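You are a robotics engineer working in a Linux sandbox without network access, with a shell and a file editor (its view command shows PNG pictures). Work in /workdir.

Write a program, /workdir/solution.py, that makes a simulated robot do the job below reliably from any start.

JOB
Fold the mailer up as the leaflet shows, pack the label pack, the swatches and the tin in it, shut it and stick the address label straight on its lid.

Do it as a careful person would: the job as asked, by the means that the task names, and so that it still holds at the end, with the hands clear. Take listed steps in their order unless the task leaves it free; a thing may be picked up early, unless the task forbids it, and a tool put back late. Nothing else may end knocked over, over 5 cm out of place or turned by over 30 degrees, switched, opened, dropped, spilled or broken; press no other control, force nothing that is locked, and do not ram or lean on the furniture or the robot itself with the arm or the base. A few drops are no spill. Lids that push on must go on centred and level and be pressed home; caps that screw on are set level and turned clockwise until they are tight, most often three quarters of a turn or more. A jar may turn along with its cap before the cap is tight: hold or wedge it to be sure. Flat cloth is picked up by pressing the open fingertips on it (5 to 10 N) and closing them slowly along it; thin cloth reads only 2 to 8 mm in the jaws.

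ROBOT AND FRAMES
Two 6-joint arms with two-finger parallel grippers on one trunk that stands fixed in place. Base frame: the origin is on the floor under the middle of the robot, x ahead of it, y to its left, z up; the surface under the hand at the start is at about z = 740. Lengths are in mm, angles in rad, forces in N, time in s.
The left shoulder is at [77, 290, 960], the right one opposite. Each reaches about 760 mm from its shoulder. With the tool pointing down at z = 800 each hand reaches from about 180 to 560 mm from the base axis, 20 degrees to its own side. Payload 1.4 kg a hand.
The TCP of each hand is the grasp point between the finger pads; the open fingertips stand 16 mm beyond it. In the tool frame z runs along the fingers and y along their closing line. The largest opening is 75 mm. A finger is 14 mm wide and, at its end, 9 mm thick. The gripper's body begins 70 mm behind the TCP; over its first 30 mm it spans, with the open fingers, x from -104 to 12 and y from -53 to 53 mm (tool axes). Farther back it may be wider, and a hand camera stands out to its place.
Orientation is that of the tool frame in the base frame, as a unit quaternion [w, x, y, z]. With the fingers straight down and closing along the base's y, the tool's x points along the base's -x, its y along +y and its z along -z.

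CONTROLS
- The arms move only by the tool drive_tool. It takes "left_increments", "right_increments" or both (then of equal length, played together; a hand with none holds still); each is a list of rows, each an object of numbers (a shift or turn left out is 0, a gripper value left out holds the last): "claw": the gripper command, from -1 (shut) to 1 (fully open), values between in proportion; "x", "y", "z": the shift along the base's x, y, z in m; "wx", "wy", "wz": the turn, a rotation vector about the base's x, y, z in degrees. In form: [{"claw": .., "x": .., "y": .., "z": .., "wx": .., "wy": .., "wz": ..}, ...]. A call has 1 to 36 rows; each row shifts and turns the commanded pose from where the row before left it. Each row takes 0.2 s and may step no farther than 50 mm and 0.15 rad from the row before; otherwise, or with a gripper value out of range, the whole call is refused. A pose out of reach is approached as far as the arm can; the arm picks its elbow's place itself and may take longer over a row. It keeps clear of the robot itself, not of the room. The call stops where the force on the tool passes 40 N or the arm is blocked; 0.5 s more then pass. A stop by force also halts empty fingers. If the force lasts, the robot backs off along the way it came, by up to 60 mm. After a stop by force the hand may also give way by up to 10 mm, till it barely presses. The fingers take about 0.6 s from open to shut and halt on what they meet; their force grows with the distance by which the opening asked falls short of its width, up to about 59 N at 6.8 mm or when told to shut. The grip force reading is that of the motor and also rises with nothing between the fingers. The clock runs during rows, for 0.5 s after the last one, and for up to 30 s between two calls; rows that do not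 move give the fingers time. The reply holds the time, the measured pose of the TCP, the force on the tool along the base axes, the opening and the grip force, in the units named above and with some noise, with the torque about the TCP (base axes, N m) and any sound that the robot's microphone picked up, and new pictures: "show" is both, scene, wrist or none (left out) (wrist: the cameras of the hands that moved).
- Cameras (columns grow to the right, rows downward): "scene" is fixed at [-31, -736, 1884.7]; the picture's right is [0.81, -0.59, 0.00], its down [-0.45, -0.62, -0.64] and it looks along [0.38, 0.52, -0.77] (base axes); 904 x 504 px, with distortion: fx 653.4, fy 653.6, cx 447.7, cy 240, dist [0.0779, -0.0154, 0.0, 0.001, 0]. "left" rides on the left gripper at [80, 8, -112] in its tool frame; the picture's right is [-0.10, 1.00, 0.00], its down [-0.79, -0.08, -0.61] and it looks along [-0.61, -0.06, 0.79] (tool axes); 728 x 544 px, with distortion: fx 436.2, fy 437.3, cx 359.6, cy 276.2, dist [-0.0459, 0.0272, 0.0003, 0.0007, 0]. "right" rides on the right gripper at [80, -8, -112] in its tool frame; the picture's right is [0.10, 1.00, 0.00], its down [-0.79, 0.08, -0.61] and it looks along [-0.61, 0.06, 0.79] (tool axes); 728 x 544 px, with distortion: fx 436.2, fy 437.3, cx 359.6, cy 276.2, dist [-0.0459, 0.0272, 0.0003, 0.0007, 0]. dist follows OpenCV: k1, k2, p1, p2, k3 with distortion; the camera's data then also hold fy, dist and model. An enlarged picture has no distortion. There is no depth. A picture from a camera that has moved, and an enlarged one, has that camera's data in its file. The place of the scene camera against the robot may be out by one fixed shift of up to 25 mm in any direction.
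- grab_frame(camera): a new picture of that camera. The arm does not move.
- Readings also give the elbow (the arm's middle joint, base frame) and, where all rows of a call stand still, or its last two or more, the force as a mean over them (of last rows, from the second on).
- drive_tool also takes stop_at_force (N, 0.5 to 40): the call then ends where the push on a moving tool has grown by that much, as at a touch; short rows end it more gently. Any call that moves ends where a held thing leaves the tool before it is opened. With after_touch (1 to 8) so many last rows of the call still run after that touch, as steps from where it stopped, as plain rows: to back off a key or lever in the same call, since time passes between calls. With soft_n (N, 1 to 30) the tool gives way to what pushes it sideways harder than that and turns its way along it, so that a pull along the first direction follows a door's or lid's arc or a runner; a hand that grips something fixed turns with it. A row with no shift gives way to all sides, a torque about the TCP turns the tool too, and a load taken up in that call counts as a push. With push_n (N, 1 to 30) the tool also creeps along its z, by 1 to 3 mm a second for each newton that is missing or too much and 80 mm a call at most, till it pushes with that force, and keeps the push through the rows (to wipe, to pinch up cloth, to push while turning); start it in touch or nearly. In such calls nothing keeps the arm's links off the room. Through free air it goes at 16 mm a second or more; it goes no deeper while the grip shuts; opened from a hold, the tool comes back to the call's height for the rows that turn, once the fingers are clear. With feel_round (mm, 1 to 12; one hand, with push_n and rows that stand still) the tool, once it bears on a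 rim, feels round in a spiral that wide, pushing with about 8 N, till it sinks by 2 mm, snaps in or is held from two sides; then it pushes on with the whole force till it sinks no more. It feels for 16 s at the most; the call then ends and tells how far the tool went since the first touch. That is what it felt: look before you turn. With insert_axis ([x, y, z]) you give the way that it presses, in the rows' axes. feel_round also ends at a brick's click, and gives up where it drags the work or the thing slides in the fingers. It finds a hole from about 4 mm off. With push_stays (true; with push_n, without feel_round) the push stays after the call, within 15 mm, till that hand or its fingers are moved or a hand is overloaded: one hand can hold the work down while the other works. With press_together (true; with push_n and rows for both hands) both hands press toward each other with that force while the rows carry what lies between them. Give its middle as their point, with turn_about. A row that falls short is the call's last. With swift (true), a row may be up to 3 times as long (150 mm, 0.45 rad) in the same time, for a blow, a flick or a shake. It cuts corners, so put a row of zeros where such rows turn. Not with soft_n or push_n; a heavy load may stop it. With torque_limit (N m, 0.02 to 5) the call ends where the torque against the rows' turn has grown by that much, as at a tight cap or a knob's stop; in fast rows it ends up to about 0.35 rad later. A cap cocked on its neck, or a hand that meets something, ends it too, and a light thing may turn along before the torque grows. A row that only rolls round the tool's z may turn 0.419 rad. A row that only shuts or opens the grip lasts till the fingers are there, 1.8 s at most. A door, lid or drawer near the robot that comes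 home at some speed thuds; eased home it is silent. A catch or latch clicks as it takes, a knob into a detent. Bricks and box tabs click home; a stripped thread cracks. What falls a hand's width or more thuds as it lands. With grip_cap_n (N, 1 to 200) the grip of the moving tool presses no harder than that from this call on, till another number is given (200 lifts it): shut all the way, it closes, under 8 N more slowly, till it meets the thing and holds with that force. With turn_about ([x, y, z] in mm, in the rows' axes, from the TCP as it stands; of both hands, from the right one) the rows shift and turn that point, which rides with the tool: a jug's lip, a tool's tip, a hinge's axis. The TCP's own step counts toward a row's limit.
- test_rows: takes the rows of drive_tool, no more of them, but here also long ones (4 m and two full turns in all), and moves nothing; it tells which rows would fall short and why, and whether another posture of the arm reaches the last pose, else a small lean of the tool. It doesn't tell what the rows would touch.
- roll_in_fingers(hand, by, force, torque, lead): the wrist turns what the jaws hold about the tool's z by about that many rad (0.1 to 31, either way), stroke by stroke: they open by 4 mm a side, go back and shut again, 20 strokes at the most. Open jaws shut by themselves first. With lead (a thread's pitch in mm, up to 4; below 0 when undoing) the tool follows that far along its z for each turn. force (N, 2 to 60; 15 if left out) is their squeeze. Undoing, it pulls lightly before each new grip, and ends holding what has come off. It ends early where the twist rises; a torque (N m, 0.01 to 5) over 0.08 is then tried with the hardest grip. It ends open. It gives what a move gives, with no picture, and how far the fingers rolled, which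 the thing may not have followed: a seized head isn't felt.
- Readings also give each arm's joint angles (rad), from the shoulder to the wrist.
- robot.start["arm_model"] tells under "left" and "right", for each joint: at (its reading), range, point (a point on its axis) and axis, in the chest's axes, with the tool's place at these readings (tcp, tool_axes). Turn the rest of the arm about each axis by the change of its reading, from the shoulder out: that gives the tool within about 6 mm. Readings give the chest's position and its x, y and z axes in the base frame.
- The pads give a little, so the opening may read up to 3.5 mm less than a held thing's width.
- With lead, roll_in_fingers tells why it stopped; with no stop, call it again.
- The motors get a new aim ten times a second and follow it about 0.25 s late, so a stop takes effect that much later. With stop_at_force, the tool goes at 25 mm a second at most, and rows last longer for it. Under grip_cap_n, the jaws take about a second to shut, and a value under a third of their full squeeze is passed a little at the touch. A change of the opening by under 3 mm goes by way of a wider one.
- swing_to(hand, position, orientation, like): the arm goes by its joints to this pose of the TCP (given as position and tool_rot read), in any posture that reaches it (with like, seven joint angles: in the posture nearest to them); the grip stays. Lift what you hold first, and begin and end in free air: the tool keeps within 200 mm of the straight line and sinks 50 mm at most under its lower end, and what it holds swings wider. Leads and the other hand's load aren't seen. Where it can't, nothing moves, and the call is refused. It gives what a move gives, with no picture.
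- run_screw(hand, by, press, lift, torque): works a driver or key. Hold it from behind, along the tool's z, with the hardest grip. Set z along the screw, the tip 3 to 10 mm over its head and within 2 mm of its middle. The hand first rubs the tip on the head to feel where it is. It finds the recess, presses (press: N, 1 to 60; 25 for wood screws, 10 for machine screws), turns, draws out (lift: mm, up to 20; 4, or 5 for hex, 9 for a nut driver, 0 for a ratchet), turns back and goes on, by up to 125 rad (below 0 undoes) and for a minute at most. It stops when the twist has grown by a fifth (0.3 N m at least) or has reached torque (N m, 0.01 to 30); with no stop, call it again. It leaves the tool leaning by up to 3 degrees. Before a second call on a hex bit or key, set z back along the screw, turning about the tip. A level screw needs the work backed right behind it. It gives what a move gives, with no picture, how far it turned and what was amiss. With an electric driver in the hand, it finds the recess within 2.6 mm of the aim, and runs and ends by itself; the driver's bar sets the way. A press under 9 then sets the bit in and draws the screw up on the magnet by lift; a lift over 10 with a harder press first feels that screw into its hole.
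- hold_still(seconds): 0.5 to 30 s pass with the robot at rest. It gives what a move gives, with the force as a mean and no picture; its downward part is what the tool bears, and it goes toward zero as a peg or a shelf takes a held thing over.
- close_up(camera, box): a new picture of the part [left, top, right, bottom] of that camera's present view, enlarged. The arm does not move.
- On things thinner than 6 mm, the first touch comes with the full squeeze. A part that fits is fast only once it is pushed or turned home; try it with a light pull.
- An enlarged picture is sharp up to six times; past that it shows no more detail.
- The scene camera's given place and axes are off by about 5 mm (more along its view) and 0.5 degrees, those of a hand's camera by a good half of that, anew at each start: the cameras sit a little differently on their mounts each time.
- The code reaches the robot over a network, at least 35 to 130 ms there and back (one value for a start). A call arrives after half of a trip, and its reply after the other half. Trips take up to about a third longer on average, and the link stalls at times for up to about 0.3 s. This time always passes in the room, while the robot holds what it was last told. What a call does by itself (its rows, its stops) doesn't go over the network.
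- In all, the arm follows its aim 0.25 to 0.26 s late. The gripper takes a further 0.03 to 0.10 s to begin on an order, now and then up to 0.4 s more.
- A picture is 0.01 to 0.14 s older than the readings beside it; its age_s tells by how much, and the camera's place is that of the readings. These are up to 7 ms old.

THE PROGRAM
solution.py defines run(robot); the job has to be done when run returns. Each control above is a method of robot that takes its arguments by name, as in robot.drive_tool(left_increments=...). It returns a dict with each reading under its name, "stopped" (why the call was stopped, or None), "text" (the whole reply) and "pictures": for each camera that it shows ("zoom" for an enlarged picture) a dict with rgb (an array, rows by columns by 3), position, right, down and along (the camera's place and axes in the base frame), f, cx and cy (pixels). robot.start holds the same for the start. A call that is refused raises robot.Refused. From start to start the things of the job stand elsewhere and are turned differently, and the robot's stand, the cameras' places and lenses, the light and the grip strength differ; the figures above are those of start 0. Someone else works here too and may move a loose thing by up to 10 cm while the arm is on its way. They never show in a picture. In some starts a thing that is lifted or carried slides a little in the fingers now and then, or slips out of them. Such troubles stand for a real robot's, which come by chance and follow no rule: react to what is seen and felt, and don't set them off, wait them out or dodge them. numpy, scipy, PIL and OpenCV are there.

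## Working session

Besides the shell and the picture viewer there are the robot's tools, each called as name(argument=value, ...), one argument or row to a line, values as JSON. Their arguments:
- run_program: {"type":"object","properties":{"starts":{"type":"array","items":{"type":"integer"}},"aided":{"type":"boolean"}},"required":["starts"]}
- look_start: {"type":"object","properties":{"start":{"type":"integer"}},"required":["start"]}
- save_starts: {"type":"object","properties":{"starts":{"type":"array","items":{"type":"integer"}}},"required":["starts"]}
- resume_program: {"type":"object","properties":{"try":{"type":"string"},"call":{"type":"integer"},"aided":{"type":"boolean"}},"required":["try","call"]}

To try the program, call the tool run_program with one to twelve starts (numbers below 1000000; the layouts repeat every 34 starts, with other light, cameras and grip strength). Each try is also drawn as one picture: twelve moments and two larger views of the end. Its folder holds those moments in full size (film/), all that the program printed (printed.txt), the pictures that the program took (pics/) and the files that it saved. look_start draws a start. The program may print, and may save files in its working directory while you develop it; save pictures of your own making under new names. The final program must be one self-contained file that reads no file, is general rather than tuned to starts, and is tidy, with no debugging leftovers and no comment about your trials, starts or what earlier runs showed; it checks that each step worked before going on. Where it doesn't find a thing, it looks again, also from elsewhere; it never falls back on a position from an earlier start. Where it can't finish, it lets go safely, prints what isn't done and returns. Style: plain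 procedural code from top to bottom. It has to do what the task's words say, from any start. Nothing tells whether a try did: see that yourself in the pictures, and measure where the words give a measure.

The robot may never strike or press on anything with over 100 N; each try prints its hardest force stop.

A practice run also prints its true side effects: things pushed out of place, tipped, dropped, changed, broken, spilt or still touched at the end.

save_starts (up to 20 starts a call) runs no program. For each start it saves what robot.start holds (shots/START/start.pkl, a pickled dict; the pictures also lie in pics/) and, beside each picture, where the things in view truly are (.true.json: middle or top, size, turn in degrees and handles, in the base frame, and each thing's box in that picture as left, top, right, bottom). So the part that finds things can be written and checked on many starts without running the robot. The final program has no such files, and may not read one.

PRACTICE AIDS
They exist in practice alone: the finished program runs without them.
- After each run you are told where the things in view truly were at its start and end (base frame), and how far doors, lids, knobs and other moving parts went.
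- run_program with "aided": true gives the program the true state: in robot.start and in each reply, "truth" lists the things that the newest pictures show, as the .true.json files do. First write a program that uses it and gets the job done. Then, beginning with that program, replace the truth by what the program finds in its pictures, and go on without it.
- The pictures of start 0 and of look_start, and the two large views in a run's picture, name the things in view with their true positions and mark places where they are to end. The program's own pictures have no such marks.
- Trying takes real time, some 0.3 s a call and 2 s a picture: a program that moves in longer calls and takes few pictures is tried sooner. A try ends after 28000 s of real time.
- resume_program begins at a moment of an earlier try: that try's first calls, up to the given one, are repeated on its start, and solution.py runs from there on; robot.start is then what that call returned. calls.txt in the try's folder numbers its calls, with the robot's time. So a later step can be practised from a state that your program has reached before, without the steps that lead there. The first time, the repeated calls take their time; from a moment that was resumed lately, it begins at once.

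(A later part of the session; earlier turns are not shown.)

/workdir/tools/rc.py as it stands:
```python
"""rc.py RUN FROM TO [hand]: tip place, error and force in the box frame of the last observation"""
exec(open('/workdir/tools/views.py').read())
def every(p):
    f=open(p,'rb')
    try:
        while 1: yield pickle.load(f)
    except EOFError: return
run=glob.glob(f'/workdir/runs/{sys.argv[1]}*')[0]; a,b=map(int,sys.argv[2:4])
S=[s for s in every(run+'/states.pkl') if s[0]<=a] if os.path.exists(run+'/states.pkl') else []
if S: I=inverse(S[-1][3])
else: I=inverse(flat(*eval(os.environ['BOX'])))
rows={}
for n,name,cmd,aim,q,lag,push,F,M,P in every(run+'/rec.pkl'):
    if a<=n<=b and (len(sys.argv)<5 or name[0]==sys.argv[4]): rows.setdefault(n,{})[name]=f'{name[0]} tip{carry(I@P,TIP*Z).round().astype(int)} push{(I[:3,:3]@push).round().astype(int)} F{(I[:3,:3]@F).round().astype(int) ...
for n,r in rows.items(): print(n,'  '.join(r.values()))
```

```bash
cd /workdir; for r in 089_start4 089_start12 089_start30 089_start22; do echo "## $r"; grep -E '==>|TROUBLE|EXC|park|survey|label|~' runs/$r/log.txt | grep -v '^\[[0-9]* [0-9]*s\] [a-z0-9]* *[lr]:tip' | grep -E '==>|TROUBLE|EXC|park|survey|label fit|label vs|   ~' | sed -E 's/ +/ /g; s/; the commanded pose.*//' | cut -c1-130; done
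```

```text
## 089_start4
[46 61s] survey 21 0.42 edge 248 first [400. 85.] 180 0 second [365. 70.] -100
[66 105s] park swatches [346.3 369.5 740. ] [332. 396. 740.] 0
[74 115s] ==> (424,77,145) sh1.00
[82 131s] ==> (409,94,180) sh1.00
[90 145s] ==> (401,87,-180) sh1.00
[102 169s] ==> (400,88,-180) sh0.98 front:12
[114 194s] ==> (400,91,180) sh0.96 front:20
[132 224s] ==> (401,89,180) sh0.98 front:83 fe-:-29 fe+:-31
[151 256s] ==> (402,89,180) sh0.98 front:88 fe-:-30 fe+:-33
[167 284s] ==> (365,63,-100) sh0.95
[179 310s] ==> (363,61,-100) sh0.97 i+:11
[192 335s] ==> (361,58,-99) sh0.97 i+:19
[203 359s] ==> (361,60,-99) sh0.97 i-:13
[215 383s] ==> (360,60,-99) sh0.97 i-:23
[227 410s] ==> (360,57,-99) sh0.97 be+:13
[238 434s] ==> (360,54,-99) sh0.97 be+:20
[255 462s] ==> (361,52,-98) sh0.95 be+:87
[268 487s] ==> (360,54,-98) sh0.94 be-:14
[279 508s] ==> (360,57,-99) sh0.95 be-:22
[295 535s] ==> (360,55,-99) sh0.96 OFF[ 2.8 -0.6] 0.9 t0 be-:91
[317 565s] ==> (361,61,-99) sh0.95 fe+:88
[339 597s] ==> (362,59,-99) sh0.89 fe-:90
[374 651s] ==> (349,59,-98) sh0.84 back:89 lid:-3!-8
[384 673s] ~ stopped in row 5 (right hand): the held thing left the tool
[391 679s] ~ heard: click, click
[400 691s] ==> (359,64,-94) sh0.79 back:83 lid:-1
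[407 710s] ~ stopped in row 6 (left hand): the held thing left the tool
[410 713s] ~ stopped in row 2 (left hand): the held thing left the tool
[419 721s] ~ heard: click, click
[431 737s] ==> (367,55,-97) sh0.83 back:84 lid:-2
[444 756s] ==> (382,-2,-90) sh0.85
[508 843s] ==> (381,2,-91) sh0.93
[529 868s] ==> (374,3,-92) sh0.87 lid:-4 tuck:77
[542 890s] ==> (373,-2,-90) sh0.87 lid:-5 w-:30 w+:37
[563 916s] ==> (366,-5,-90) sh0.73 lid:37 w-:83 w+:83
[582 950s] ==> (374,-6,-89) sh0.89 back:85 lid:84 tuck:40 w-:83!89 w+:83!89
[603 984s] ==> (377,-7,-89) sh0.89 back:84 lid:87 tuck:35 w-:83!89 w+:83!89
[616 1010s] ==> (428,-9,-76) sh0.94 lid:84 w-:83!89 w+:83!89
[622 1019s] label fit 0.96 [-2.4 -2.8 -0.1]
[622 1019s] label vs truth [-0.7 1. -0.1] 0.2
[722 1128s] ==> (400,8,-82) sh0.94 lid:87 w-:83!89 w+:83!89
## 089_start12
[46 66s] survey 19 0.53 edge 288 first [400. -25.] 0 25 second [385. -40.] -94
[56 98s] park label pack [477.8 156.3 740. ] [512. 332. 740.] 0
[70 118s] park swatches [369.9 251.5 740. ] [368. 332. 740.] 0
[78 128s] ==> (462,-165,43) sh0.99
[82 140s] ~ stopped in row 18 (right hand): the force on the tool passed its limit at 40 N (the readings are from after the stop)
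[89 148s] ==> (405,-58,5) sh1.00
[97 162s] ==> (399,-25,0) sh1.00
[107 187s] ==> (400,-29,0) sh1.00 front:10
[117 212s] ==> (400,-31,0) sh0.98 front:18
[136 243s] ==> (400,-30,0) sh0.99 front:86 fe-:-32 fe+:-30
[150 271s] ==> (382,-39,-94) sh0.97
[162 296s] ==> (381,-40,-94) sh0.97 i+:14
[173 321s] ==> (381,-41,-94) sh0.97 i+:22
[184 346s] ==> (379,-40,-94) sh0.97 i-:12
[194 371s] ==> (377,-38,-95) sh0.95 i-:21
[208 398s] ==> (376,-40,-94) sh0.98 be+:9
[221 425s] ==> (373,-43,-93) sh0.97 be+:19
[234 449s] ==> (373,-47,-93) sh0.97 be+:24
[249 476s] ==> (374,-45,-93) sh0.96 be+:91
[262 503s] ==> (375,-43,-93) sh0.96 be-:13
[272 528s] ==> (374,-39,-93) sh0.96 be-:20
[290 558s] ==> (375,-42,-93) sh0.97 be-:93
[314 592s] ==> (380,-39,-94) sh0.95 fe+:94
[336 624s] ==> (380,-42,-94) sh0.94 fe-:93
[371 681s] ==> (362,-43,-94) sh0.77 back:88!92 lid:-4!-10
[388 710s] ~ heard: click, click
[397 722s] ==> (364,-41,-92) sh0.92 back:83 lid:-1 be-:93!87
[412 750s] ~ heard: click, click
[424 766s] ==> (369,-40,-86) sh0.82 back:84 lid:-1
[441 790s] ==> (389,2,-90) sh0.85
[505 883s] ==> (388,6,-91) sh0.87
[527 912s] ==> (368,10,-95) sh0.80 lid:-4 tuck:14
[539 934s] ==> (384,0,-91) sh0.86
[560 962s] ==> (376,-1,-91) sh0.83 lid:-4 tuck:79
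[575 984s] ==> (375,-1,-92) sh0.86 lid:-4 w-:33 w+:34
[596 1011s] ==> (369,2,-91) sh0.84 lid:43 w-:87 w+:88
[616 1046s] ==> (363,-2,-92) sh0.83 back:84 lid:99 tuck:77
[628 1070s] ==> (433,-12,-76) sh0.83 lid:99 tuck:75!81
[634 1080s] label fit 1.0 [-0.4 0.3 0.1]
[634 1080s] label vs truth [-0.8 -1.5 0.1] -0.5
[734 1198s] ==> (428,-12,-77) sh0.77 lid:98 tuck:77!82
## 089_start30
[46 62s] survey 21 0.56 edge 192 first [400. 35.] 0 0 second [375. 70.] -100
[54 92s] park label pack [243.3 515.2 740. ] [332. 512. 740.] -15
[62 105s] ==> (458,-32,9) sh0.98
[70 120s] ==> (399,25,1) sh1.00
[80 143s] ==> (399,23,1) sh0.93 front:10
[84 153s] ~ stopped in row 2 (right hand): the force on the tool passed its limit at 40 N (the readings are from after the stop)
[86 155s] TROUBLE fold the front flap the arm was stopped: stopped in row 2 (right hand): the force on the tool passed its limit a
[93 164s] ==> (398,23,1) sh0.93
[104 201s] ==> (397,20,1) sh0.93 front:16
[112 213s] ~ stopped in row 2 (right hand): the force on the tool passed its limit at 40 N (the readings are from after the stop)
[114 215s] TROUBLE fold the front flap the arm was stopped: stopped in row 2 (right hand): the force on the tool passed its limit 
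[121 224s] ==> (398,19,1) sh0.94
[131 256s] ==> (398,16,1) sh0.93 front:22
[151 287s] ==> (399,15,2) sh0.99 front:84 fe-:-30 fe+:-29
[170 318s] ==> (399,15,2) sh0.99 front:88 fe-:-32 fe+:-31
[186 346s] ==> (373,67,-100) sh0.96 t+:-4!-0
[198 372s] ==> (370,65,-99) sh0.94 t+:-4!0 i+:13
[210 399s] ==> (368,62,-98) sh0.95 t+:-4!0 i+:23
[220 422s] ==> (367,64,-98) sh0.97 i-:13 t+:-4!0
[230 444s] ==> (368,65,-98) sh0.97 i-:22
[243 471s] ==> (367,62,-98) sh0.97 be+:12 t+:-4!0
[255 498s] ==> (366,58,-98) sh0.96 OFF[ 2.5 -1.5] 0.2 t0 be+:20
[271 525s] ==> (368,56,-98) sh0.93 OFF[4.2 0.4] 0.1 t0 be+:91
[281 548s] ==> (367,58,-98) sh0.95 be-:13
[291 568s] ==> (367,60,-98) sh0.96 be-:20
[306 594s] ==> (366,58,-98) sh0.95 OFF[ 4.4 -1.2] 0.2 t0 be-:92
[329 624s] ==> (365,62,-98) sh0.94 fe+:97
[356 658s] ==> (361,59,-97) sh0.90 OFF[ 4. -0.3] 0.7 t0 fe-:89
[370 676s] ==> (373,69,-100) sh0.93
[408 731s] ==> (361,68,-99) sh0.91 OFF[ 4.8 -0.7] 1.1 t0 back:91
[415 749s] ~ stopped in row 36 (right hand): the held thing left the tool
[425 758s] ~ heard: click, click
[434 770s] ==> (370,73,-95) sh0.81 OFF[3.7 1.2] 0.9 t2 back:83 lid:-0
[471 821s] ~ stopped in row 6 (right hand): the held thing left the tool
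[476 827s] ==> (406,46,-105) sh0.69 OFF[7.6 1. ] 0.8 t4 be-:92!87 o-:54 i-:96
[483 846s] ~ stopped in row 2 (right hand): the force on the tool passed its limit at 40 N (the readings are from after the stop)
[492 854s] ~ heard: click, click
[504 871s] ==> (403,50,-106) sh0.84 back:85 lid:-1
[515 887s] ==> (382,3,-90) sh0.79
[540 928s] ~ left hand out of reach, approached as far as the arm can: row 3 (row 3: the arm would meet the robot's body; short by
[547 935s] ~ left hand out of reach, approached as far as the arm can: row 3 (row 3: the arm would meet the robot's body; short by
[554 942s] ~ left hand out of reach, approached as far as the arm can: row 3 (row 3: the arm would meet the robot's body; short by
[561 948s] ~ left hand out of reach, approached as far as the arm can: row 2 (row 2: the arm would meet the robot's body; short by
[568 955s] ~ left hand out of reach, approached as far as the arm can: row 3 (row 3: the arm would meet the robot's body; short by
[575 962s] ~ left hand out of reach, approached as far as the arm can: row 3 (row 3: the arm would meet the robot's body; short by
[582 968s] ~ left hand out of reach, approached as far as the arm can: row 3 (row 3: the arm would meet the robot's body; short by
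[589 975s] ~ left hand out of reach, approached as far as the arm can: row 2 (row 2: the arm would meet the robot's body; short by
[596 982s] ~ left hand out of reach, approached as far as the arm can: row 2 (row 2: the arm would meet the robot's body; short by
[603 988s] ~ left hand out of reach, approached as far as the arm can: row 3 (row 3: the arm would meet the robot's body; short by
[610 995s] ~ left hand out of reach, approached as far as the arm can: row 3 (row 3: the arm would meet the robot's body; short by
[617 1002s] ~ left hand out of reach, approached as far as the arm can: row 3 (row 3: the arm would meet the robot's body; short b
[624 1008s] ~ left hand out of reach, approached as far as the arm can: row 2 (row 2: the arm would meet the robot's body; short b
[631 1015s] ~ left hand out of reach, approached as far as the arm can: row 3 (row 3: the arm would meet the robot's body; short b
[638 1022s] ~ left hand out of reach, approached as far as the arm can: row 3 (row 3: the arm would meet the robot's body; short b
[645 1028s] ~ left hand out of reach, approached as far as the arm can: row 3 (row 3: the arm would meet the robot's body; short b
[648 1031s] EXC Trouble('the swatches could not be packed') [('run', "STAGES(BEGIN(robot),'abcdefg')"), ('STAGES', "globals()['sta
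## 089_start22
[46 62s] survey 19 0.55 edge 296 first [400. 25.] 180 0 second [385. -20.] -94
[56 95s] park label pack [493.1 179.1 740. ] [512. 332. 740.] 0
[69 112s] park swatches [420.7 285.8 740. ] [388. 332. 740.] 0
[83 130s] park tin [ 386.4 -358.1 740. ] [ 396. -400. 740.] 0
[91 140s] ==> (444,-30,152) sh1.00
[99 156s] ==> (410,39,-177) sh1.00
[107 171s] ==> (401,24,179) sh1.00
[120 196s] ==> (400,27,179) sh0.95 front:13
[130 220s] ==> (399,29,179) sh0.94 front:21
[154 253s] ==> (400,29,179) sh0.95 front:85 fe-:-30 fe+:-32
[166 277s] ==> (380,-16,-93) sh0.95
[178 302s] ==> (380,-17,-93) sh0.96 i+:13
[189 326s] ==> (378,-18,-93) sh0.96 i+:22
[199 349s] ==> (378,-16,-93) sh0.94 i-:13
[211 374s] ==> (377,-15,-94) sh0.95 i-:21
[221 398s] ==> (377,-18,-94) sh0.95 be+:14
[232 423s] ==> (376,-21,-94) sh0.96 be+:22
[251 453s] ==> (377,-19,-94) sh0.96 be+:89
[262 477s] ==> (376,-16,-93) sh0.96 be-:14
[272 500s] ==> (377,-12,-93) sh0.96 be-:22
[291 529s] ==> (378,-14,-94) sh0.95 be-:93
[314 560s] ==> (377,-13,-94) sh0.92 fe+:92
[335 589s] ==> (378,-14,-93) sh0.90 fe-:92
[371 644s] ==> (369,-14,-91) sh0.85 back:89 be-:92!88
[382 664s] ~ stopped in row 2 (right hand): the held thing left the tool
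[383 665s] ~ stopped (right hand): the held thing left the tool
[385 667s] ~ stopped in row 1 (right hand): the held thing left the tool
[389 671s] ~ stopped in row 5 (right hand): the held thing left the tool
[397 678s] ~ heard: click, click
[405 689s] ==> (376,-7,-89) sh0.88 back:85 lid:-1 be-:92!87 t+:84!88
[412 708s] ~ stopped in row 6 (left hand): the held thing left the tool
[413 708s] ~ stopped (left hand): the held thing left the tool
[421 715s] ~ heard: click, click
[433 731s] ==> (386,-13,-87) sh0.84 back:85 lid:-2 t+:83!89 i+:95!90
[501 822s] ==> (386,-7,-89) sh0.90 t+:83!89 i+:96!90
[523 849s] ==> (374,-6,-90) sh0.84 lid:-3 tuck:76 t+:84!89 i+:96!91
[538 869s] ==> (383,-1,-90) sh0.86 t+:84!89 i+:96!91
[551 888s] ==> (383,3,-93) sh0.79 lid:-5 w-:39 w+:37 t+:85!89 i+:97!91
[551 888s] TROUBLE fold the lid flap the left hand cannot reach [476. 174. 914.]
[557 895s] ==> (382,4,-93) sh0.79 front:91 be-:78!90 i-:100!94 fe+:105 o+:94!90 t+:110!89 i+:74!91
[557 895s] TROUBLE fold the lid flap the left hand cannot reach [476. 176. 914.]
[563 916s] ==> (383,3,-93) sh0.79 be-:77!90 i-:101!94 be+:119!90 o+:90 t+:90 i+:91
[563 916s] TROUBLE fold the lid flap the left hand cannot reach [478. 175. 913.]
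[569 936s] ==> (382,-0,-93) sh0.79 OFF[ 2.8 -0.9] 0.4 t0 tuck:64 be-:90 i-:90 fe+:111 be+:98!90 o+:95!90 t+:111!89 i+:76!91
[569 936s] EXC Trouble('could not fold the lid flap') [('run', "STAGES(BEGIN(robot),'abcdefg')"), ('STAGES', "globals()['stage_'+c
```

```bash
cd /workdir; cat tools/sheet.py | head -30; ls runs/089_start12/*.jpg; ./l3 48 170 089_start12 | cut -c1-170
```

```text
import sys,glob,cv2,numpy as np,os
d=os.environ.get('D') or sorted(glob.glob('/workdir/runs/*/'))[-1]
pats=sys.argv[2:] or ['s0*.jpg','s1*.jpg'];cols=int(sys.argv[1]) if len(sys.argv)>1 else 3
fs=sorted(set(f for p in pats for f in glob.glob(os.path.join(d,p))));W=int(os.environ.get('W',1500))//cols;H=int(W*.66)
def fit(i):
    s=min(W/i.shape[1],H/i.shape[0]);i=cv2.resize(i,None,fx=s,fy=s,interpolation=cv2.INTER_AREA)[:H,:W];o=np.zeros((H,W,3),np.uint8);o[:i.shape[0],:i.shape[1]]=i;return o
ims=[fit(cv2.imread(f)) for f in fs]
while len(ims)%cols: ims.append(ims[0]*0)
cv2.imwrite('/workdir/v/a.png',np.vstack([np.hstack(ims[i:i+cols]) for i in range(0,len(ims),cols)]));print(len(fs))
runs/089_start12/s0660_hang.jpg
runs/089_start12/s0665_touch.jpg
runs/089_start12/s0674_down.jpg
runs/089_start12/s0679_aside.jpg
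runs/089_start12/s0684_back.jpg
runs/089_start12/s0696_wiped.jpg
runs/089_start12/s0701_open.jpg
runs/089_start12/s0706_steep.jpg
runs/089_start12/s0711_peeled.jpg
runs/089_start12/s0716_free.jpg
runs/089_start12/s0730_end.jpg
[601 1023s] 32 r:tip[8 -27 111] err[1 -0 1] F[-1 0 4] w33 F=89 B=84 L=63 T=93 lP=83 lW=88 rW=88 box=[377, -2],-92
[603 1025s] 18 r:tip[7 -34 86] err[0 1 -2] F[2 -2 2] w29 F=89 B=84 L=79 T=94 lP=83 lW=89 rW=89 box=[377, -2],-92
[605 1028s] 0 r:tip[9 -43 66] err[2 6 -1] F[2 -2 2 ] w50 F=89 B=84 L=95 T=83 lP=82 rI=96 rW=89 box=[377, -2],-92
[607 1029s] pressed r:tip[10 -43 61] err[4 7 -4] F[-0 -3 10] w50 F=89 B=84 L=99 T=80 lP=82 rP=83 rI=96 rW=89 box=[377, -2],-92
[609 1031s] home r:tip[11 -53 61 ] err[5 2 -4] F[-1 4 8] w50 F=89 B=84 L=98 T=80 lP=82 rP=83 rI=96 rW=89 box=[372, -3],-92
[611 1036s] eased r:tip[7 -48 77] err[1 -0 -2] F[-2 2 -0] w50 F=89 L=98 T=80 lP=82 lW=89 rP=83 rI=96 rW=89 box=[371, -3],-92
[616 1046s] ==> (363,-2,-92) sh0.83 back:84 lid:99 tuck:77
[616 1046s] CHECKPOINT f call 616
[628 1070s] ==> (433,-12,-76) sh0.83 lid:99 tuck:75!81
[634 1080s] label fit 1 [-0 0 0]
[634 1080s] label vs truth [-0 -1 0] -0.5
[646 1095s] gripped r:tip[409 69 86] err[-4 2 11] F[-0 -0 0] w0 F=89 B=84 L=98 T=81 lP=82 rP=83 rI=96 rW=89 box=[441, -14],-76
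[660 1112s] hang r:tip[20 -18 136] err[0 -0 -0] F[-1 -0 0] w0 F=89 B=84 L=98 T=81 lP=82 rP=83 rI=96 rW=89 box=[441, -14],-76
[660 1112s] label [26 20 109 ] -0 40 [817.0, 881] {}
[665 1116s] touch r:tip[20 -27 108] err[0 0 -2 ] F[1 0 2] w0 F=89 B=84 L=98 T=81 lP=82 rP=83 rI=96 rW=89 box=[441, -14],-76
[665 1116s] label [27 16 88 ] -1 26 [805.0, 851] {}
[674 1124s] down r:tip[19 -37 77] err[-0 1 3 ] F[-0 0 0] w0 F=89 B=84 L=98 T=80 lP=82 rP=83 rI=96 rW=89 box=[440, -14],-76
[674 1124s] label [27 9 71 ] -0 2 [802.0, 819] {}
[679 1127s] aside r:tip[22 -36 77] err[-4 2 2] F[-0 1 2 ] w0 F=89 B=84 L=98 T=80 lP=82 rP=83 rI=96 rW=89 box=[440, -15],-76
[679 1127s] label [28 8 71 ] 0 2 [802.0, 819] {}
[684 1130s] back r:tip[18 -34 77] err[-1 4 3] F[1 -2 2] w0 F=89 B=84 L=98 T=80 lP=82 rP=83 rI=96 rW=89 box=[442, -12],-77
[684 1130s] label [25 11 71 ] -1 2 [802.0, 819] {}
[686 1134s] 28 l:tip[17 43 67] err[-2 15 -0] F[-1 2 9] w38 
[686 1134s] label [25 11 71 ] -1 2 [802.0, 819] {}
[688 1138s] 28 l:tip[36 42 67 ] err[-4 14 -0] F[-0 2 9] w38 
[688 1138s] label [25 11 71 ] -1 2 [802.0, 819] {}
[690 1143s] 28 l:tip[-3 21 64] err[-2 -6 -3] F[0 -1 11] w38 
[690 1143s] label [25 11 71 ] -1 2 [802.0, 819] {}
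[696 1148s] wiped r:tip[18 -32 77] err[-2 6 3] F[1 -1 1] w0 F=89 B=84 L=99 T=80 lP=82 rP=83 rI=96 rW=89 box=[443, -11],-77
[696 1148s] label [25 13 71 ] -1 2 [802.0, 819] {}
[701 1151s] open r:tip[16 -33 81] err[-3 3 2] F[-0 1 -2 ] w10 F=89 B=84 L=98 T=80 lP=82 rP=83 rI=96 rW=89 box=[444, -11],-77
[701 1151s] label [25 13 70 ] -1 2 [802.0, 817] {}
[706 1158s] steep r:tip[17 -25 75] err[-3 9 9] F[0 -2 2] w11 F=89 B=84 L=99 T=80 lP=82 rP=83 rI=96 rW=89 box=[444, -11],-77
[706 1158s] label [25 21 78 ] -1 2 [802.0, 834] {}
[711 1162s] peeled r:tip[19 -31 63] err[-0 14 -0] F[0 3 5] w34 F=89 B=84 L=99 T=80 lP=82 rP=83 rI=97 rW=89 box=[444, -12],-77
[711 1162s] label [25 11 64 ] -1 2 [802.0, 806] {}
[716 1166s] free r:tip[19 -47 128] err[-0 -1 0] F[-0 -0 -1] w34 F=89 B=84 L=99 T=80 lP=82 rP=83 rI=97 rW=89 box=[443, -12],-77
[716 1166s] label [25 11 64 ] -1 2 [801.0, 806] {}
[720 1181s] -22 l:tip[24 -14 64] err[4 7 -0] F[0 0 9] w38 
[720 1181s] label [25 11 64 ] -1 2 [801.0, 806] {}
[722 1185s] -22 l:tip[37 -11 64] err[-3 10 -0 ] F[-2 0 9 ] w38 
[722 1185s] label [25 11 64 ] -1 2 [801.0, 806] {}
[724 1189s] -22 l:tip[-0 -15 64 ] err[0 6 -0] F[-0 0 11] w38 
[724 1189s] label [25 11 64 ] -1 2 [801.0, 806] {}
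[730 1194s] end r:tip[386 -220 208] err[-1 -0 -1] F[-1 -1 -1 ] w34 F=89 B=86 L=97 T=82 lP=82 rP=82 rI=98 rW=88 box=[437, -15],-77
[730 1194s] label [27 1 63 ] -1 2 [801.0, 806] {}
[734 1198s] ==> (428,-12,-77) sh0.77 lid:98 tuck:77!82
[734 1198s] CHECKPOINT g call 734
```

```bash
cd /workdir; python3 tools/sheet.py 4 'runs/089_start12/s0*.jpg' && echo ok
```

```text
Traceback (most recent call last):
  File "/workdir/tools/sheet.py", line 9, in <module>
    cv2.imwrite('/workdir/v/a.png',np.vstack([np.hstack(ims[i:i+cols]) for i in range(0,len(ims),cols)]));print(len(fs))
                                   ~~~~~~~~~^^^^^^^^^^^^^^^^^^^^^^^^^^^^^^^^^^^^^^^^^^^^^^^^^^^^^^^^^^^^
ValueError: need at least one array to concatenate
```

```bash
cd /workdir; D=runs/089_start12 python3 tools/sheet.py 4 && echo ok
```

```text
11
ok
```

View /workdir/v/a.png

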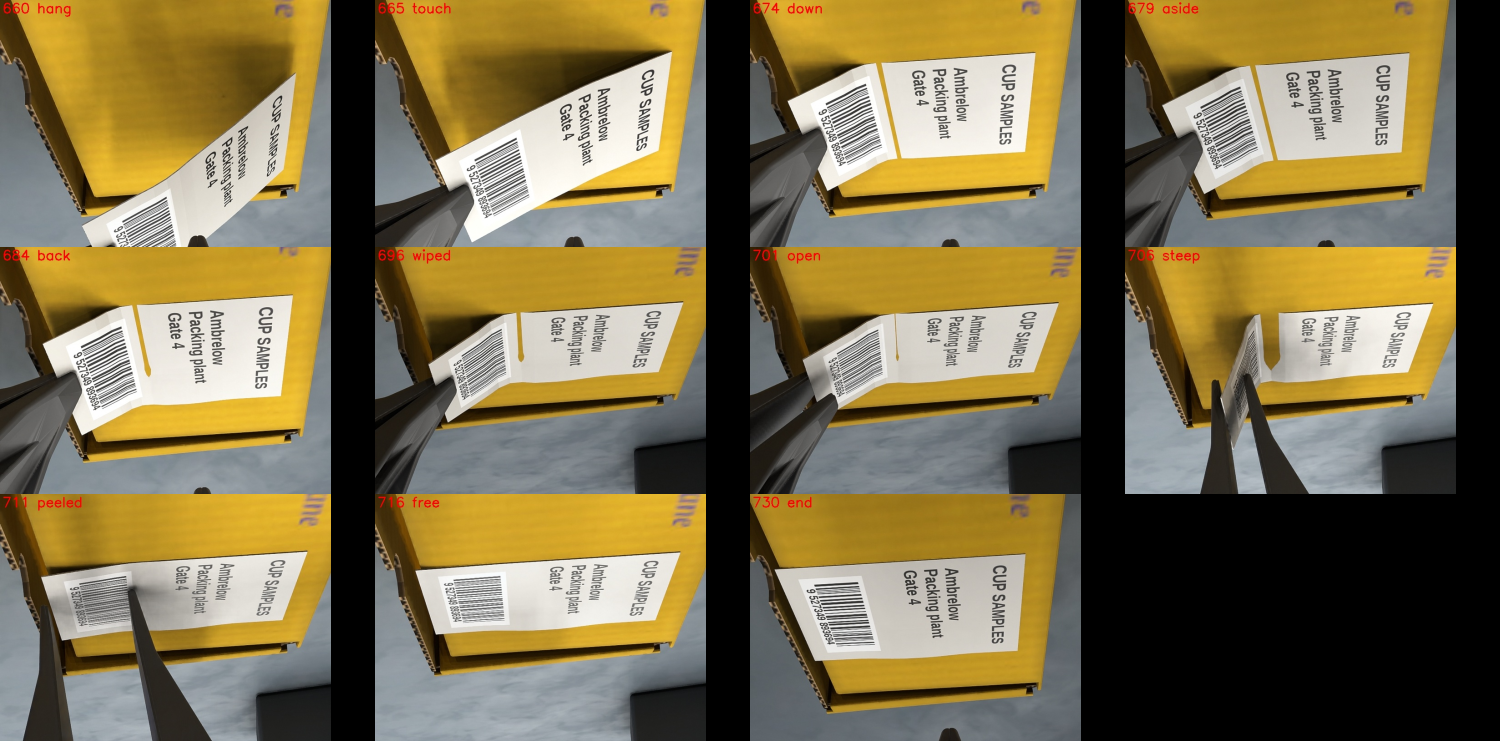

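View /workdir/runs/089_start12/film.png

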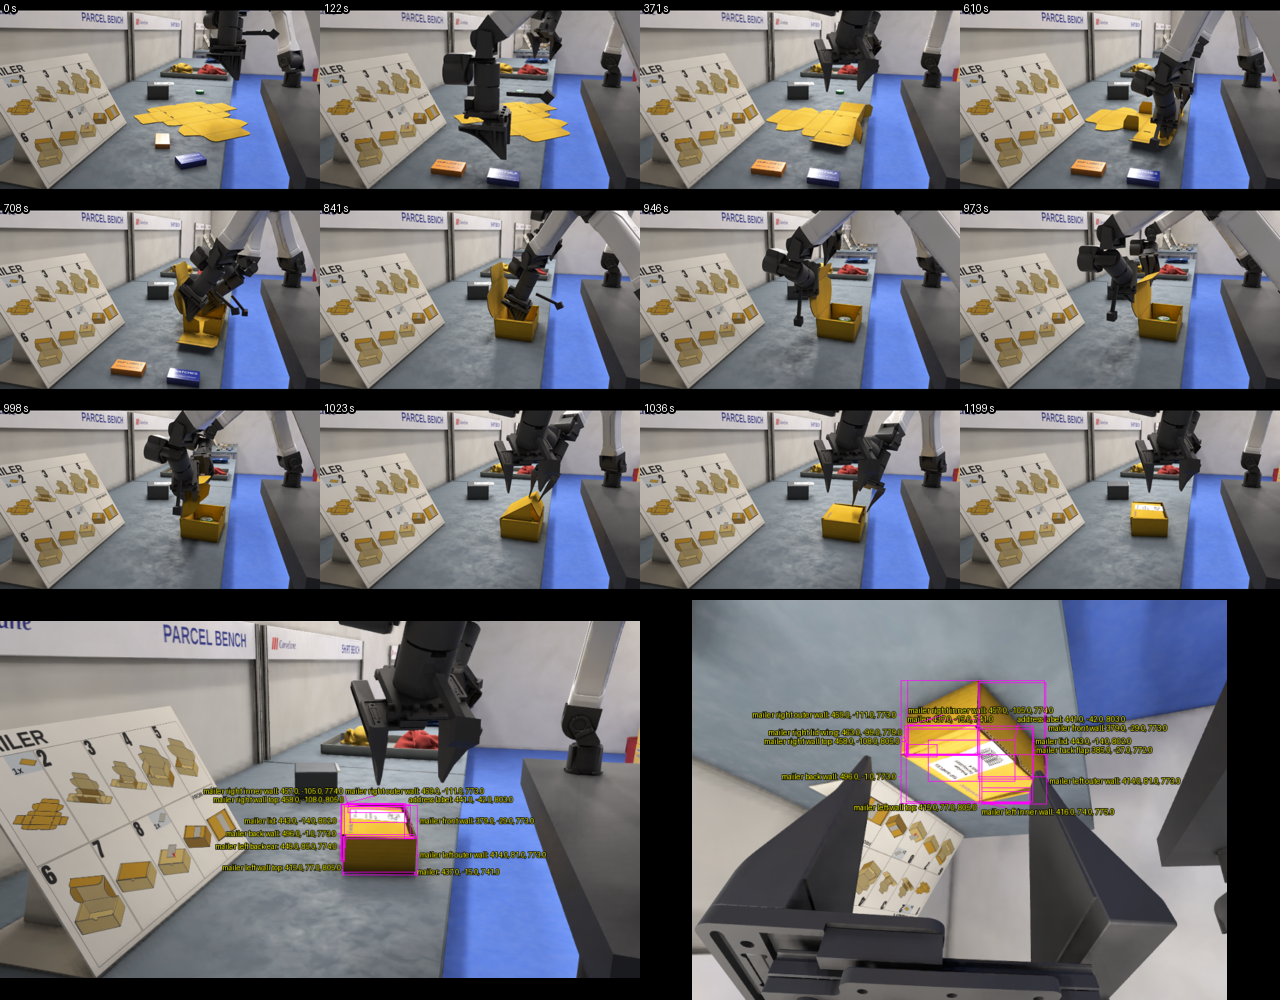

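```bash
cd /workdir
./l3 300 175 089_start4 | awk -F'[[ ]' '$2>=508 && $2<=604' | sed -E 's/[lr][PI]=[0-9]+ //g'; echo; ./l3 300 175 089_start12 | awk -F'[[ ]' '$2>=505 && $2<=604' | sed -E 's/[lr][PI]=[0-9]+ //g'
```

```text
[508 843s] ==> (381,2,-91) sh0.93
[508 843s] CHECKPOINT e call 508
[515 852s] held l:tip[-77 76 128] err[-2 2 -3] F[0 3 5] w2 r:tip[16 110 221 ] err[-1 0 0] F[-0 -2 -0] w0 F=90 B=84 L=-1 box=[383, -1],-92
[517 854s] 50 l:tip[-76 75 128] err[-1 1 -3] F[-1 0 6] w2 r:tip[18 72 219] err[0 12 6] F[2 1 2] w0 F=90 B=84 T=19 box=[380, 1],-94
[519 856s] 95 l:tip[-76 75 128] err[-1 0 -3] F[0 1 6 ] w3 r:tip[17 72 176] err[-1 -3 -5 ] F[-1 -2 3] w60 B=84 T=95 box=[377, 2],-95
[521 857s] 133 l:tip[-76 75 127] err[-1 0 -4] F[1 2 1] w2 r:tip[18 84 157] err[0 3 -0] F[1 -6 6] w60 B=84 L=6 T=132 box=[372, -1, 750],-92,t8
[523 859s] squeezed l:tip[-77 75 127] err[-2 1 -4] F[0 1 6] w2 r:tip[15 68 160] err[-2 -4 9] F[1 -5 1 ] w17 B=84 L=3 T=142 box=[376, 1, 746],-93,t4
[529 868s] ==> (374,3,-92) sh0.87 lid:-4 tuck:77
[535 878s] gripped l:tip[-121 75 131] err[-0 1 -0] F[-0 1 0 ] w2 r:tip[120 72 129] err[-0 -2 -1] F[0 -3 0] w2 L=-2 rW=-4 box=[373, 1],-93
[537 882s] bent l:tip[-98 35 135] err[-0 -5 -0] F[-2 -1 -0] w2 r:tip[96 38 134] err[-0 -2 -1] F[3 -2 -0] w2 L=-2 T=74 lW=70 rW=73 box=[369, -2],-91
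[542 890s] ==> (373,-2,-90) sh0.87 lid:-5 w-:30 w+:37
[548 900s] in l:tip[-94 48 140] err[-2 -2 -3] F[-4 3 -1] w27 r:tip[93 49 137] err[0 -0 -5] F[3 4 0] w28 L=-1 T=74 lW=85 rW=88 box=[374, -7],-89
[550 902s] clamp l:tip[-92 48 138] err[-1 -1 -4] F[-9 2 1] w27 r:tip[91 49 136] err[0 -0 -6] F[8 3 2] w28 T=74 lW=86 rW=89 box=[374, -7],-90
[552 904s] 97 l:tip[-91 25 133] err[0 -3 -2] F[-8 2 0] w27 r:tip[91 25 131] err[0 -2 -4] F[9 3 1 ] w27 L=12 lW=87 rW=89 box=[370, -7],-90
[554 905s] 114 l:tip[-91 7 124] err[0 -2 2] F[-9 2 2] w27 r:tip[91 7 122] err[0 -1 -0] F[9 2 1] w27 lW=88 rW=90 box=[370, -7],-90
[556 907s] 130 l:tip[-90 -4 112] err[1 0 8] F[-10 0 3] w27 r:tip[91 -3 110] err[-0 1 6] F[10 1 2] w28 lW=89 rW=90 box=[370, -7],-90
[558 908s] 146 l:tip[-88 -16 82] err[2 -4 0] F[-9 -1 3] w27 r:tip[89 -9 85] err[-2 3 3] F[8 0 2] w27 lW=88 rW=96 box=[373, -8],-90
[563 916s] ==> (366,-5,-90) sh0.73 lid:37 w-:83 w+:83
[567 927s] 32 r:tip[7 -28 109] err[1 -1 -0] F[-1 0 1] w28 F=90 B=84 L=66 T=95 lW=88 rW=88 box=[372, -7],-90
[569 929s] 18 r:tip[7 -34 89] err[0 1 -0] F[0 -1 2] w28 F=90 B=84 L=79 T=76 lW=89 rW=89 box=[375, -6],-90
[571 932s] 0 r:tip[10 -43 73] err[3 7 5] F[2 -2 7] w50 F=90 B=84 L=90 T=42 lW=89 rW=89 box=[375, -8],-90
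[573 933s] pressed r:tip[11 -42 66] err[5 8 1] F[1 -4 16] w50 F=90 B=84 L=95 T=8 rW=89 box=[375, -8],-90
[575 935s] home r:tip[12 -47 66] err[6 8 1] F[2 5 13] w51 F=90 B=84 L=94 T=10 lW=89 rW=89 box=[375, -8],-90
[577 940s] eased r:tip[9 -48 76] err[2 -0 -2] F[-1 1 0] w50 F=90 L=87 T=37 lW=89 rW=89 box=[374, -8],-90
[582 950s] ==> (374,-6,-89) sh0.89 back:85 lid:84 tuck:40 w-:83!89 w+:83!89
[588 962s] 32 r:tip[12 -29 101] err[5 -3 -8] F[-1 2 -0] w30 F=90 B=84 L=85 T=46 lW=89 rW=89 box=[377, -8],-90
[590 964s] 18 r:tip[13 -37 81] err[6 -2 -7] F[1 -1 1] w30 F=90 B=84 L=90 T=45 lW=89 rW=89 box=[378, -8],-90
[592 967s] 0 r:tip[14 -47 70] err[7 2 2] F[2 -3 7 ] w50 F=90 B=84 L=93 T=26 lW=89 rW=89 box=[378, -7],-90
[594 968s] pressed r:tip[15 -47 67] err[9 3 1] F[1 -5 16] w50 F=90 B=84 L=95 T=5 lW=89 rW=89 box=[378, -7],-90
[596 970s] home r:tip[16 -52 66] err[10 3 1] F[1 6 12] w50 F=90 B=84 L=95 T=8 lW=89 rW=89 box=[378, -7],-90
[598 974s] eased r:tip[9 -49 76] err[3 -1 -2] F[-1 1 -0] w50 F=90 B=84 L=88 T=35 lW=89 rW=89 box=[378, -7],-90
[603 984s] ==> (377,-7,-89) sh0.89 back:84 lid:87 tuck:35 w-:83!89 w+:83!89
[603 984s] CHECKPOINT f call 603

[505 883s] ==> (388,6,-91) sh0.87
[505 883s] CHECKPOINT e call 505
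[513 895s] held l:tip[-76 72 125] err[-1 -2 -6] F[0 -2 1] w2 r:tip[19 107 221 ] err[1 -2 0] F[1 -3 -0] w0 F=89 B=84 L=-2 box=[393, 3],-91
[515 897s] 50 l:tip[-76 72 125] err[-1 -2 -6] F[-0 -2 4] w2 r:tip[18 73 217] err[-0 12 4] F[2 1 3] w0 F=89 B=84 T=18 box=[390, 6],-94
[517 899s] 95 l:tip[-76 70 125 ] err[-1 -4 -6] F[-0 -3 2 ] w3 r:tip[17 101 190] err[-0 24 9] F[1 1 6] w60 F=89 B=84 T=25 box=[386, 8],-96
[519 900s] 133 l:tip[-76 70 124] err[-1 -5 -7] F[0 -1 2] w2 r:tip[28 121 134] err[10 39 -23] F[1 -3 -0] w60 B=84 L=-1 T=14 box=[385, 7],-95
[521 902s] squeezed l:tip[-75 68 124] err[-0 -6 -7] F[-1 -3 3] w2 r:tip[22 92 140] err[4 18 -10] F[0 1 -1] w16 B=84 L=-2 T=24 lW=4 box=[381, 9],-97
[527 912s] ==> (368,10,-95) sh0.80 lid:-4 tuck:14
[539 934s] ==> (384,0,-91) sh0.86
[546 944s] held l:tip[-75 74 129] err[-0 0 -2] F[-1 -0 9] w2 r:tip[17 109 220] err[-0 1 0] F[1 -3 -2] w0 F=89 B=84 L=-2 T=12 box=[391, -3],-91
[548 946s] 50 l:tip[-75 73 129] err[-0 -0 -2] F[-0 -4 12] w2 r:tip[16 67 218] err[-1 7 5] F[1 0 2] w0 F=89 B=84 L=-1 T=28 box=[387, -1],-94
[550 948s] 95 l:tip[-74 73 129] err[0 -0 -2] F[-0 -1 8] w2 r:tip[15 69 172] err[-2 -5 -8] F[0 -4 1] w60 B=84 T=102 box=[385, 0],-95
[552 949s] 133 l:tip[-74 79 128] err[0 5 -3] F[1 1 7] w2 r:tip[17 84 154] err[-0 4 -3] F[0 -5 7] w60 B=84 L=8 T=130 box=[387, -1, 750],-94,t8
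[554 951s] squeezed l:tip[-75 77 127] err[-0 3 -4] F[0 -0 10] w2 r:tip[15 72 156] err[-3 0 5] F[0 -2 -0] w18 B=84 L=10 T=144 box=[384, -3, 752],-92,t11
[560 962s] ==> (376,-1,-91) sh0.83 lid:-4 tuck:79
[568 973s] gripped l:tip[-120 76 131] err[0 2 0] F[0 0 0] w2 r:tip[120 76 129] err[-0 1 -2] F[-0 1 0 ] w2 L=-2 rW=-4 box=[382, -3],-92
[570 977s] bent l:tip[-96 42 134] err[0 0 -1] F[-2 -3 0] w2 r:tip[97 41 133] err[0 -0 -2] F[5 -2 0] w2 L=-2 T=76 lW=72 rW=71 box=[381, -4],-93,t1
[575 984s] ==> (375,-1,-92) sh0.86 lid:-4 w-:33 w+:34
[581 995s] in l:tip[-93 51 136] err[-1 1 -6] F[-4 3 -0] w27 r:tip[94 48 138] err[2 -1 -4] F[4 3 -1 ] w27 T=77 lW=88 rW=86 box=[383, -2],-93
[583 996s] clamp l:tip[-91 51 136 ] err[-0 1 -7] F[-9 4 3] w27 r:tip[92 48 137] err[0 -1 -5] F[9 3 0] w27 T=77 lW=90 rW=87 box=[383, -2],-93
[585 998s] 98 l:tip[-91 26 130] err[-0 -2 -5 ] F[-9 3 0] w27 r:tip[91 22 132] err[-0 -6 -3] F[8 1 1] w27 L=12 lW=91 rW=86 box=[374, 0],-94
[587 1000s] 114 l:tip[-92 10 121] err[-0 0 -0] F[-10 2 1] w28 r:tip[90 5 123] err[-1 -4 0] F[10 1 2] w27 lW=91 rW=87 box=[374, 0],-94
[589 1002s] 130 l:tip[-92 -0 109] err[-0 3 5] F[-11 1 0] w28 r:tip[88 -4 111 ] err[-2 -0 6] F[10 0 3] w27 lW=92 rW=88 box=[376, 0],-93
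[591 1004s] 146 l:tip[-90 -6 85 ] err[1 5 3 ] F[-9 -0 4] w28 r:tip[87 -16 82] err[-3 -4 0] F[9 -0 3] w27 lW=97 rW=88 box=[382, 1],-93
[596 1011s] ==> (369,2,-91) sh0.84 lid:43 w-:87 w+:88
[601 1023s] 32 r:tip[8 -27 111] err[1 -0 1] F[-1 0 4] w33 F=89 B=84 L=63 T=93 lW=88 rW=88 box=[377, -2],-92
[603 1025s] 18 r:tip[7 -34 86] err[0 1 -2] F[2 -2 2] w29 F=89 B=84 L=79 T=94 lW=89 rW=89 box=[377, -2],-92
```

```bash
cd /workdir; grep -m2 'out of reach' runs/089_start30/log.txt | cut -c1-260; python3 -W ignore tools/rc.py 089_start30 71 86 r | cut -c1-110; python3 -W ignore tools/rc.py 089_start30 94 114 r | cut -c1-110;  python3 -W ignore tools/rc.py 089_start30 435 492 | cut -c1-150
```

```text
[540 928s]    ~ left hand out of reach, approached as far as the arm can: row 3 (row 3: the arm would meet the robot's body; short by 17.0 mm and 0.017 rad)
[547 935s]    ~ left hand out of reach, approached as far as the arm can: row 3 (row 3: the arm would meet the robot's body; short by 18.0 mm and 0.0 rad)
71 r tip[-54 -89  73] push[0 0 0] F[-2  0  0] w75.3
72 r tip[-51 -89  14] push[0 0 0] F[1 1 1] w75.3
73 r tip[-51 -91   2] push[  0   0 -12] F[ 0  1 13] w74.7
74 r tip[-51 -92   2] push[  0   0 -12] F[-1 -1 16] w63.5
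75 r tip[-52 -82  19] push[  0   0 -22] F[-1 -3 19] w60.4
76 r tip[-46 -83  99] push[0 0 0] F[ 0  0 -2] w75.1
77 r tip[ -65 -304  213] push[0 0 0] F[1 0 0] w75.1
78 r tip[ -62 -303  214] push[0 0 0] F[ 2 -1  1] w75.1
81 r tip[-52 -92  71] push[0 0 0] F[-3 -2  1] w75.1
82 r tip[-51 -93  13] push[0 0 0] F[0 0 2] w75.1
83 r tip[-52 -94   2] push[  0   0 -12] F[ 0  1 15] w74.8
84 r tip[-51 -93   4] push[  0   0 -12] F[-1  0  5] w69.3
85 r tip[-51 -93   4] push[  0   0 -12] F[0 0 3] w69.4
86 r tip[-51 -93   4] push[  0   0 -12] F[-1  0  2] w69.4
94 r tip[-52 -89  71] push[0 0 0] F[-3 -1 -1] w74.9
95 r tip[-51 -90  12] push[0 0 0] F[1 0 1] w74.9
96 r tip[-50 -87  12] push[0 0 0] F[-1 -1  0] w74.9
97 r tip[-51 -90   3] push[  0   0 -12] F[-1  1 15] w74.6
98 r tip[-52 -92   2] push[  0   0 -12] F[ 0  1 17] w59.2
99 r tip[-52 -83  18] push[  0   0 -22] F[ 0 -1 22] w57.7
100 r tip[-45 -84  96] push[0 0 0] F[ 0  0 -2] w74.9
101 r tip[ -61 -301  212] push[0 0 0] F[2 0 1] w74.9
102 r tip[ -60 -301  211] push[0 0 0] F[2 0 2] w74.9
105 r tip[-54 -95  74] push[0 0 0] F[-2 -1  0] w74.9
106 r tip[-51 -94  12] push[0 0 0] F[0 0 1] w74.9
107 r tip[-51 -95  10] push[0 0 0] F[-2 -2  0] w74.9
108 r tip[-53 -94  12] push[0 0 0] F[-1 -1 -2] w74.9
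109 r tip[-52 -93  13] push[0 0 0] F[ 0  1 -2] w74.9
110 r tip[-49 -91  13] push[0 0 0] F[ 1 -1 -1] w74.9
111 r tip[-51 -94   2] push[  0   0 -12] F[-1  1 15] w74.4
112 r tip[-50 -93   4] push[  0   0 -12] F[ 0 -1  4] w71.4
113 r tip[-50 -93   4] push[  0   0 -12] F[1 0 2] w71.4
114 r tip[-50 -93   4] push[  0   0 -12] F[-1  0  1] w71.3
435 l tip[-237   20   74] push[0 0 0] F[ 1 -3 -1] w0.2  r tip[94 25 12] push[  0   0 -14] F[-3  0  8] w17.1
436 l tip[-235   15   18] push[0 0 0] F[0 0 0] w0.2  r tip[95 25 12] push[  0   0 -14] F[-3  0  9] w17.1
437 l tip[-236   17   16] push[0 0 0] F[ 1 -3  1] w0.2  r tip[95 25 12] push[  0   0 -14] F[-3 -1  8] w17.1
438 l tip[-239   23   18] push[0 0 0] F[ 0 -2  1] w0.2  r tip[95 25 12] push[  0   0 -14] F[-3 -1  8] w17.1
439 l tip[-236   17   16] push[0 0 0] F[-1  2 -1] w0.2  r tip[95 25 12] push[  0   0 -14] F[-2  0  9] w17.1
440 l tip[-235   19   17] push[0 0 0] F[ 0  1 -1] w0.2  r tip[95 25 12] push[  0   0 -14] F[-1  0  9] w17.1
441 l tip[-235   21    5] push[0 0 0] F[-1  1  5] w0.2  r tip[95 25 12] push[  0   0 -14] F[-2  0  8] w17.1
442 l tip[-77  33  46] push[ 0  0 -3] F[0 0 3] w34.6  r tip[98 25 11] push[  0   0 -14] F[-3  0  9] w17.0
443 l tip[-82  38  23] push[ 0  0 -3] F[1 0 6] w19.5  r tip[98 25 11] push[  0   0 -14] F[-3 -1  8] w17.0
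445 l tip[-85  39  15] push[  0   0 -10] F[ 1 -7 16] w18.3  r tip[98 26 11] push[  0   0 -14] F[-2  0  8] w17.0
447 l tip[-86  34   5] push[  0   0 -32] F[-6 -6 39] w8.7  r tip[100  25  11] push[  0   0 -14] F[-2  1  4] w17.2
449 l tip[-84  42  16] push[  0   0 -32] F[ 0 -2  6] w9.1  r tip[99 26 13] push[  0   0 -14] F[0 0 2] w17.0
450 l tip[-85  43  17] push[  0   0 -32] F[ 0 -2  4] w13.4  r tip[99 26 13] push[  0   0 -14] F[0 0 2] w17.0
452 l tip[-77  52  20] push[  0   0 -34] F[-1  2  3] w8.5  r tip[102  31  15] push[  0   0 -14] F[0 0 0] w17.0
454 l tip[-78  51  20] push[  0   0 -34] F[1 2 0] w9.0  r tip[102  30  15] push[  0   0 -14] F[ 0 -1  0] w17.0
455 l tip[-78  49  19] push[  0   0 -34] F[1 3 2] w13.0  r tip[101  30  15] push[  0   0 -14] F[0 0 0] w17.0
457 l tip[-78  50  22] push[  0   0 -36] F[1 3 1] w8.3  r tip[101  30  15] push[  0   0 -14] F[0 0 0] w17.0
459 l tip[-79  48  21] push[  0   0 -36] F[2 2 1] w9.1  r tip[100  29  14] push[  0   0 -14] F[ 1 -1  0] w17.0
460 l tip[-81  45  19] push[  0   0 -36] F[1 2 2] w13.6  r tip[100  28  14] push[  0   0 -14] F[0 0 0] w17.0
462 l tip[-78  47  20] push[  0   0 -36] F[ 1  4 -1] w8.6  r tip[102  30  15] push[  0   0 -14] F[ 0 -1  3] w17.0
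464 l tip[-79  45  20] push[  0   0 -36] F[1 2 2] w9.4  r tip[101  30  15] push[  0   0 -14] F[1 1 0] w17.0
465 l tip[-79  42  17] push[  0   0 -36] F[0 2 3] w13.9  r tip[101  29  14] push[  0   0 -14] F[ 1 -1  0] w17.0
467 l tip[-65  89  43] push[  0   0 -14] F[-1 -2  3] w17.7  r tip[107  32  16] push[  0   0 -14] F[2 1 1] w17.3
468 l tip[-65  89  43] push[  0   0 -14] F[-2 -2  2] w17.7  r tip[107  32  16] push[  0   0 -14] F[1 2 1] w17.3
469 l tip[-52 113  52] push[0 0 0] F[-4 -7  3] w19.2  r tip[116  40  19] push[  0   0 -14] F[4 5 2] w17.3
470 l tip[-46 129 123] push[0 0 0] F[-1 -2 -5] w60.3  r tip[100  43  24] push[  0   0 -14] F[0 2 1] w18.1
471 l tip[-86 138 182] push[0 0 0] F[ 0 -1  1] w75.3  r tip[99 34 18] push[  0   0 -14] F[0 0 0] w17.2
472 l tip[-86 141 184] push[0 0 0] F[ 0  0 -1] w75.3  r tip[99 34 18] push[  0   0 -14] F[ 0 -1  0] w17.3
473 l tip[-86 140 183] push[0 0 0] F[0 0 0] w75.3  r tip[100  35  18] push[  0   0 -14] F[0 1 0] w17.3
474 l tip[-207  -48  210] push[0 0 0] F[ 1  0 -2] w75.3  r tip[103  29  12] push[  0   0 -14] F[-2  1  6] w17.3
475 l tip[-204  -53  210] push[0 0 0] F[ 1  0 -2] w75.3  r tip[104  28  12] push[  0   0 -14] F[-2  1  5] w17.3
477 l tip[-154   91  123] push[0 0 0] F[ 0 -3 -1] w0.0  r tip[104  28  11] push[  0   0 -14] F[-2  1  7] w17.3
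478 l tip[-58  77  33] push[ 0  0 -3] F[-1  0  2] w26.9  r tip[108  28  11] push[  0   0 -14] F[-1  1  7] w17.4
479 l tip[-61  77  11] push[ 0  0 -3] F[ 0 -1  4] w19.5  r tip[109  28  11] push[  0   0 -14] F[-2  1  8] w17.4
481 l tip[-64  85  10] push[  0   0 -10] F[-1 -8 19] w18.6  r tip[109  29  11] push[  0   0 -14] F[-3  3  6] w17.9
483 l tip[-61  87  12] push[  0   0 -32] F[-6 -1  8] w9.0  r tip[111  32  14] push[  0   0 -14] F[2 0 3] w17.3
484 l tip[-61  88  13] push[  0   0 -32] F[-4 -1  6] w8.7  r tip[111  33  14] push[  0   0 -14] F[1 0 1] w17.2
485 l tip[-61  88  13] push[  0   0 -32] F[-3 -1  4] w8.6  r tip[111  33  14] push[  0   0 -14] F[1 0 2] w17.2
486 l tip[-60  88  13] push[0 0 0] F[-1  0  4] w8.6  r tip[111  31  13] push[  0   0 -14] F[-2  2  5] w17.3
488 l tip[-61  91  13] push[  0   0 -10] F[ 0 -4 11] w18.0  r tip[111  31  12] push[  0   0 -14] F[-2  3  6] w17.2
490 l tip[-59  83   1] push[  0   0 -34] F[-8 -6 32] w8.9  r tip[113  31  12] push[  0   0 -14] F[-1  3  6] w17.2
492 l tip[-59  83  -1] push[  0   0 -34] F[-3 -5 30] w10.3  r tip[112  31  12] push[  0   0 -14] F[-1  3  6] w17.2
```

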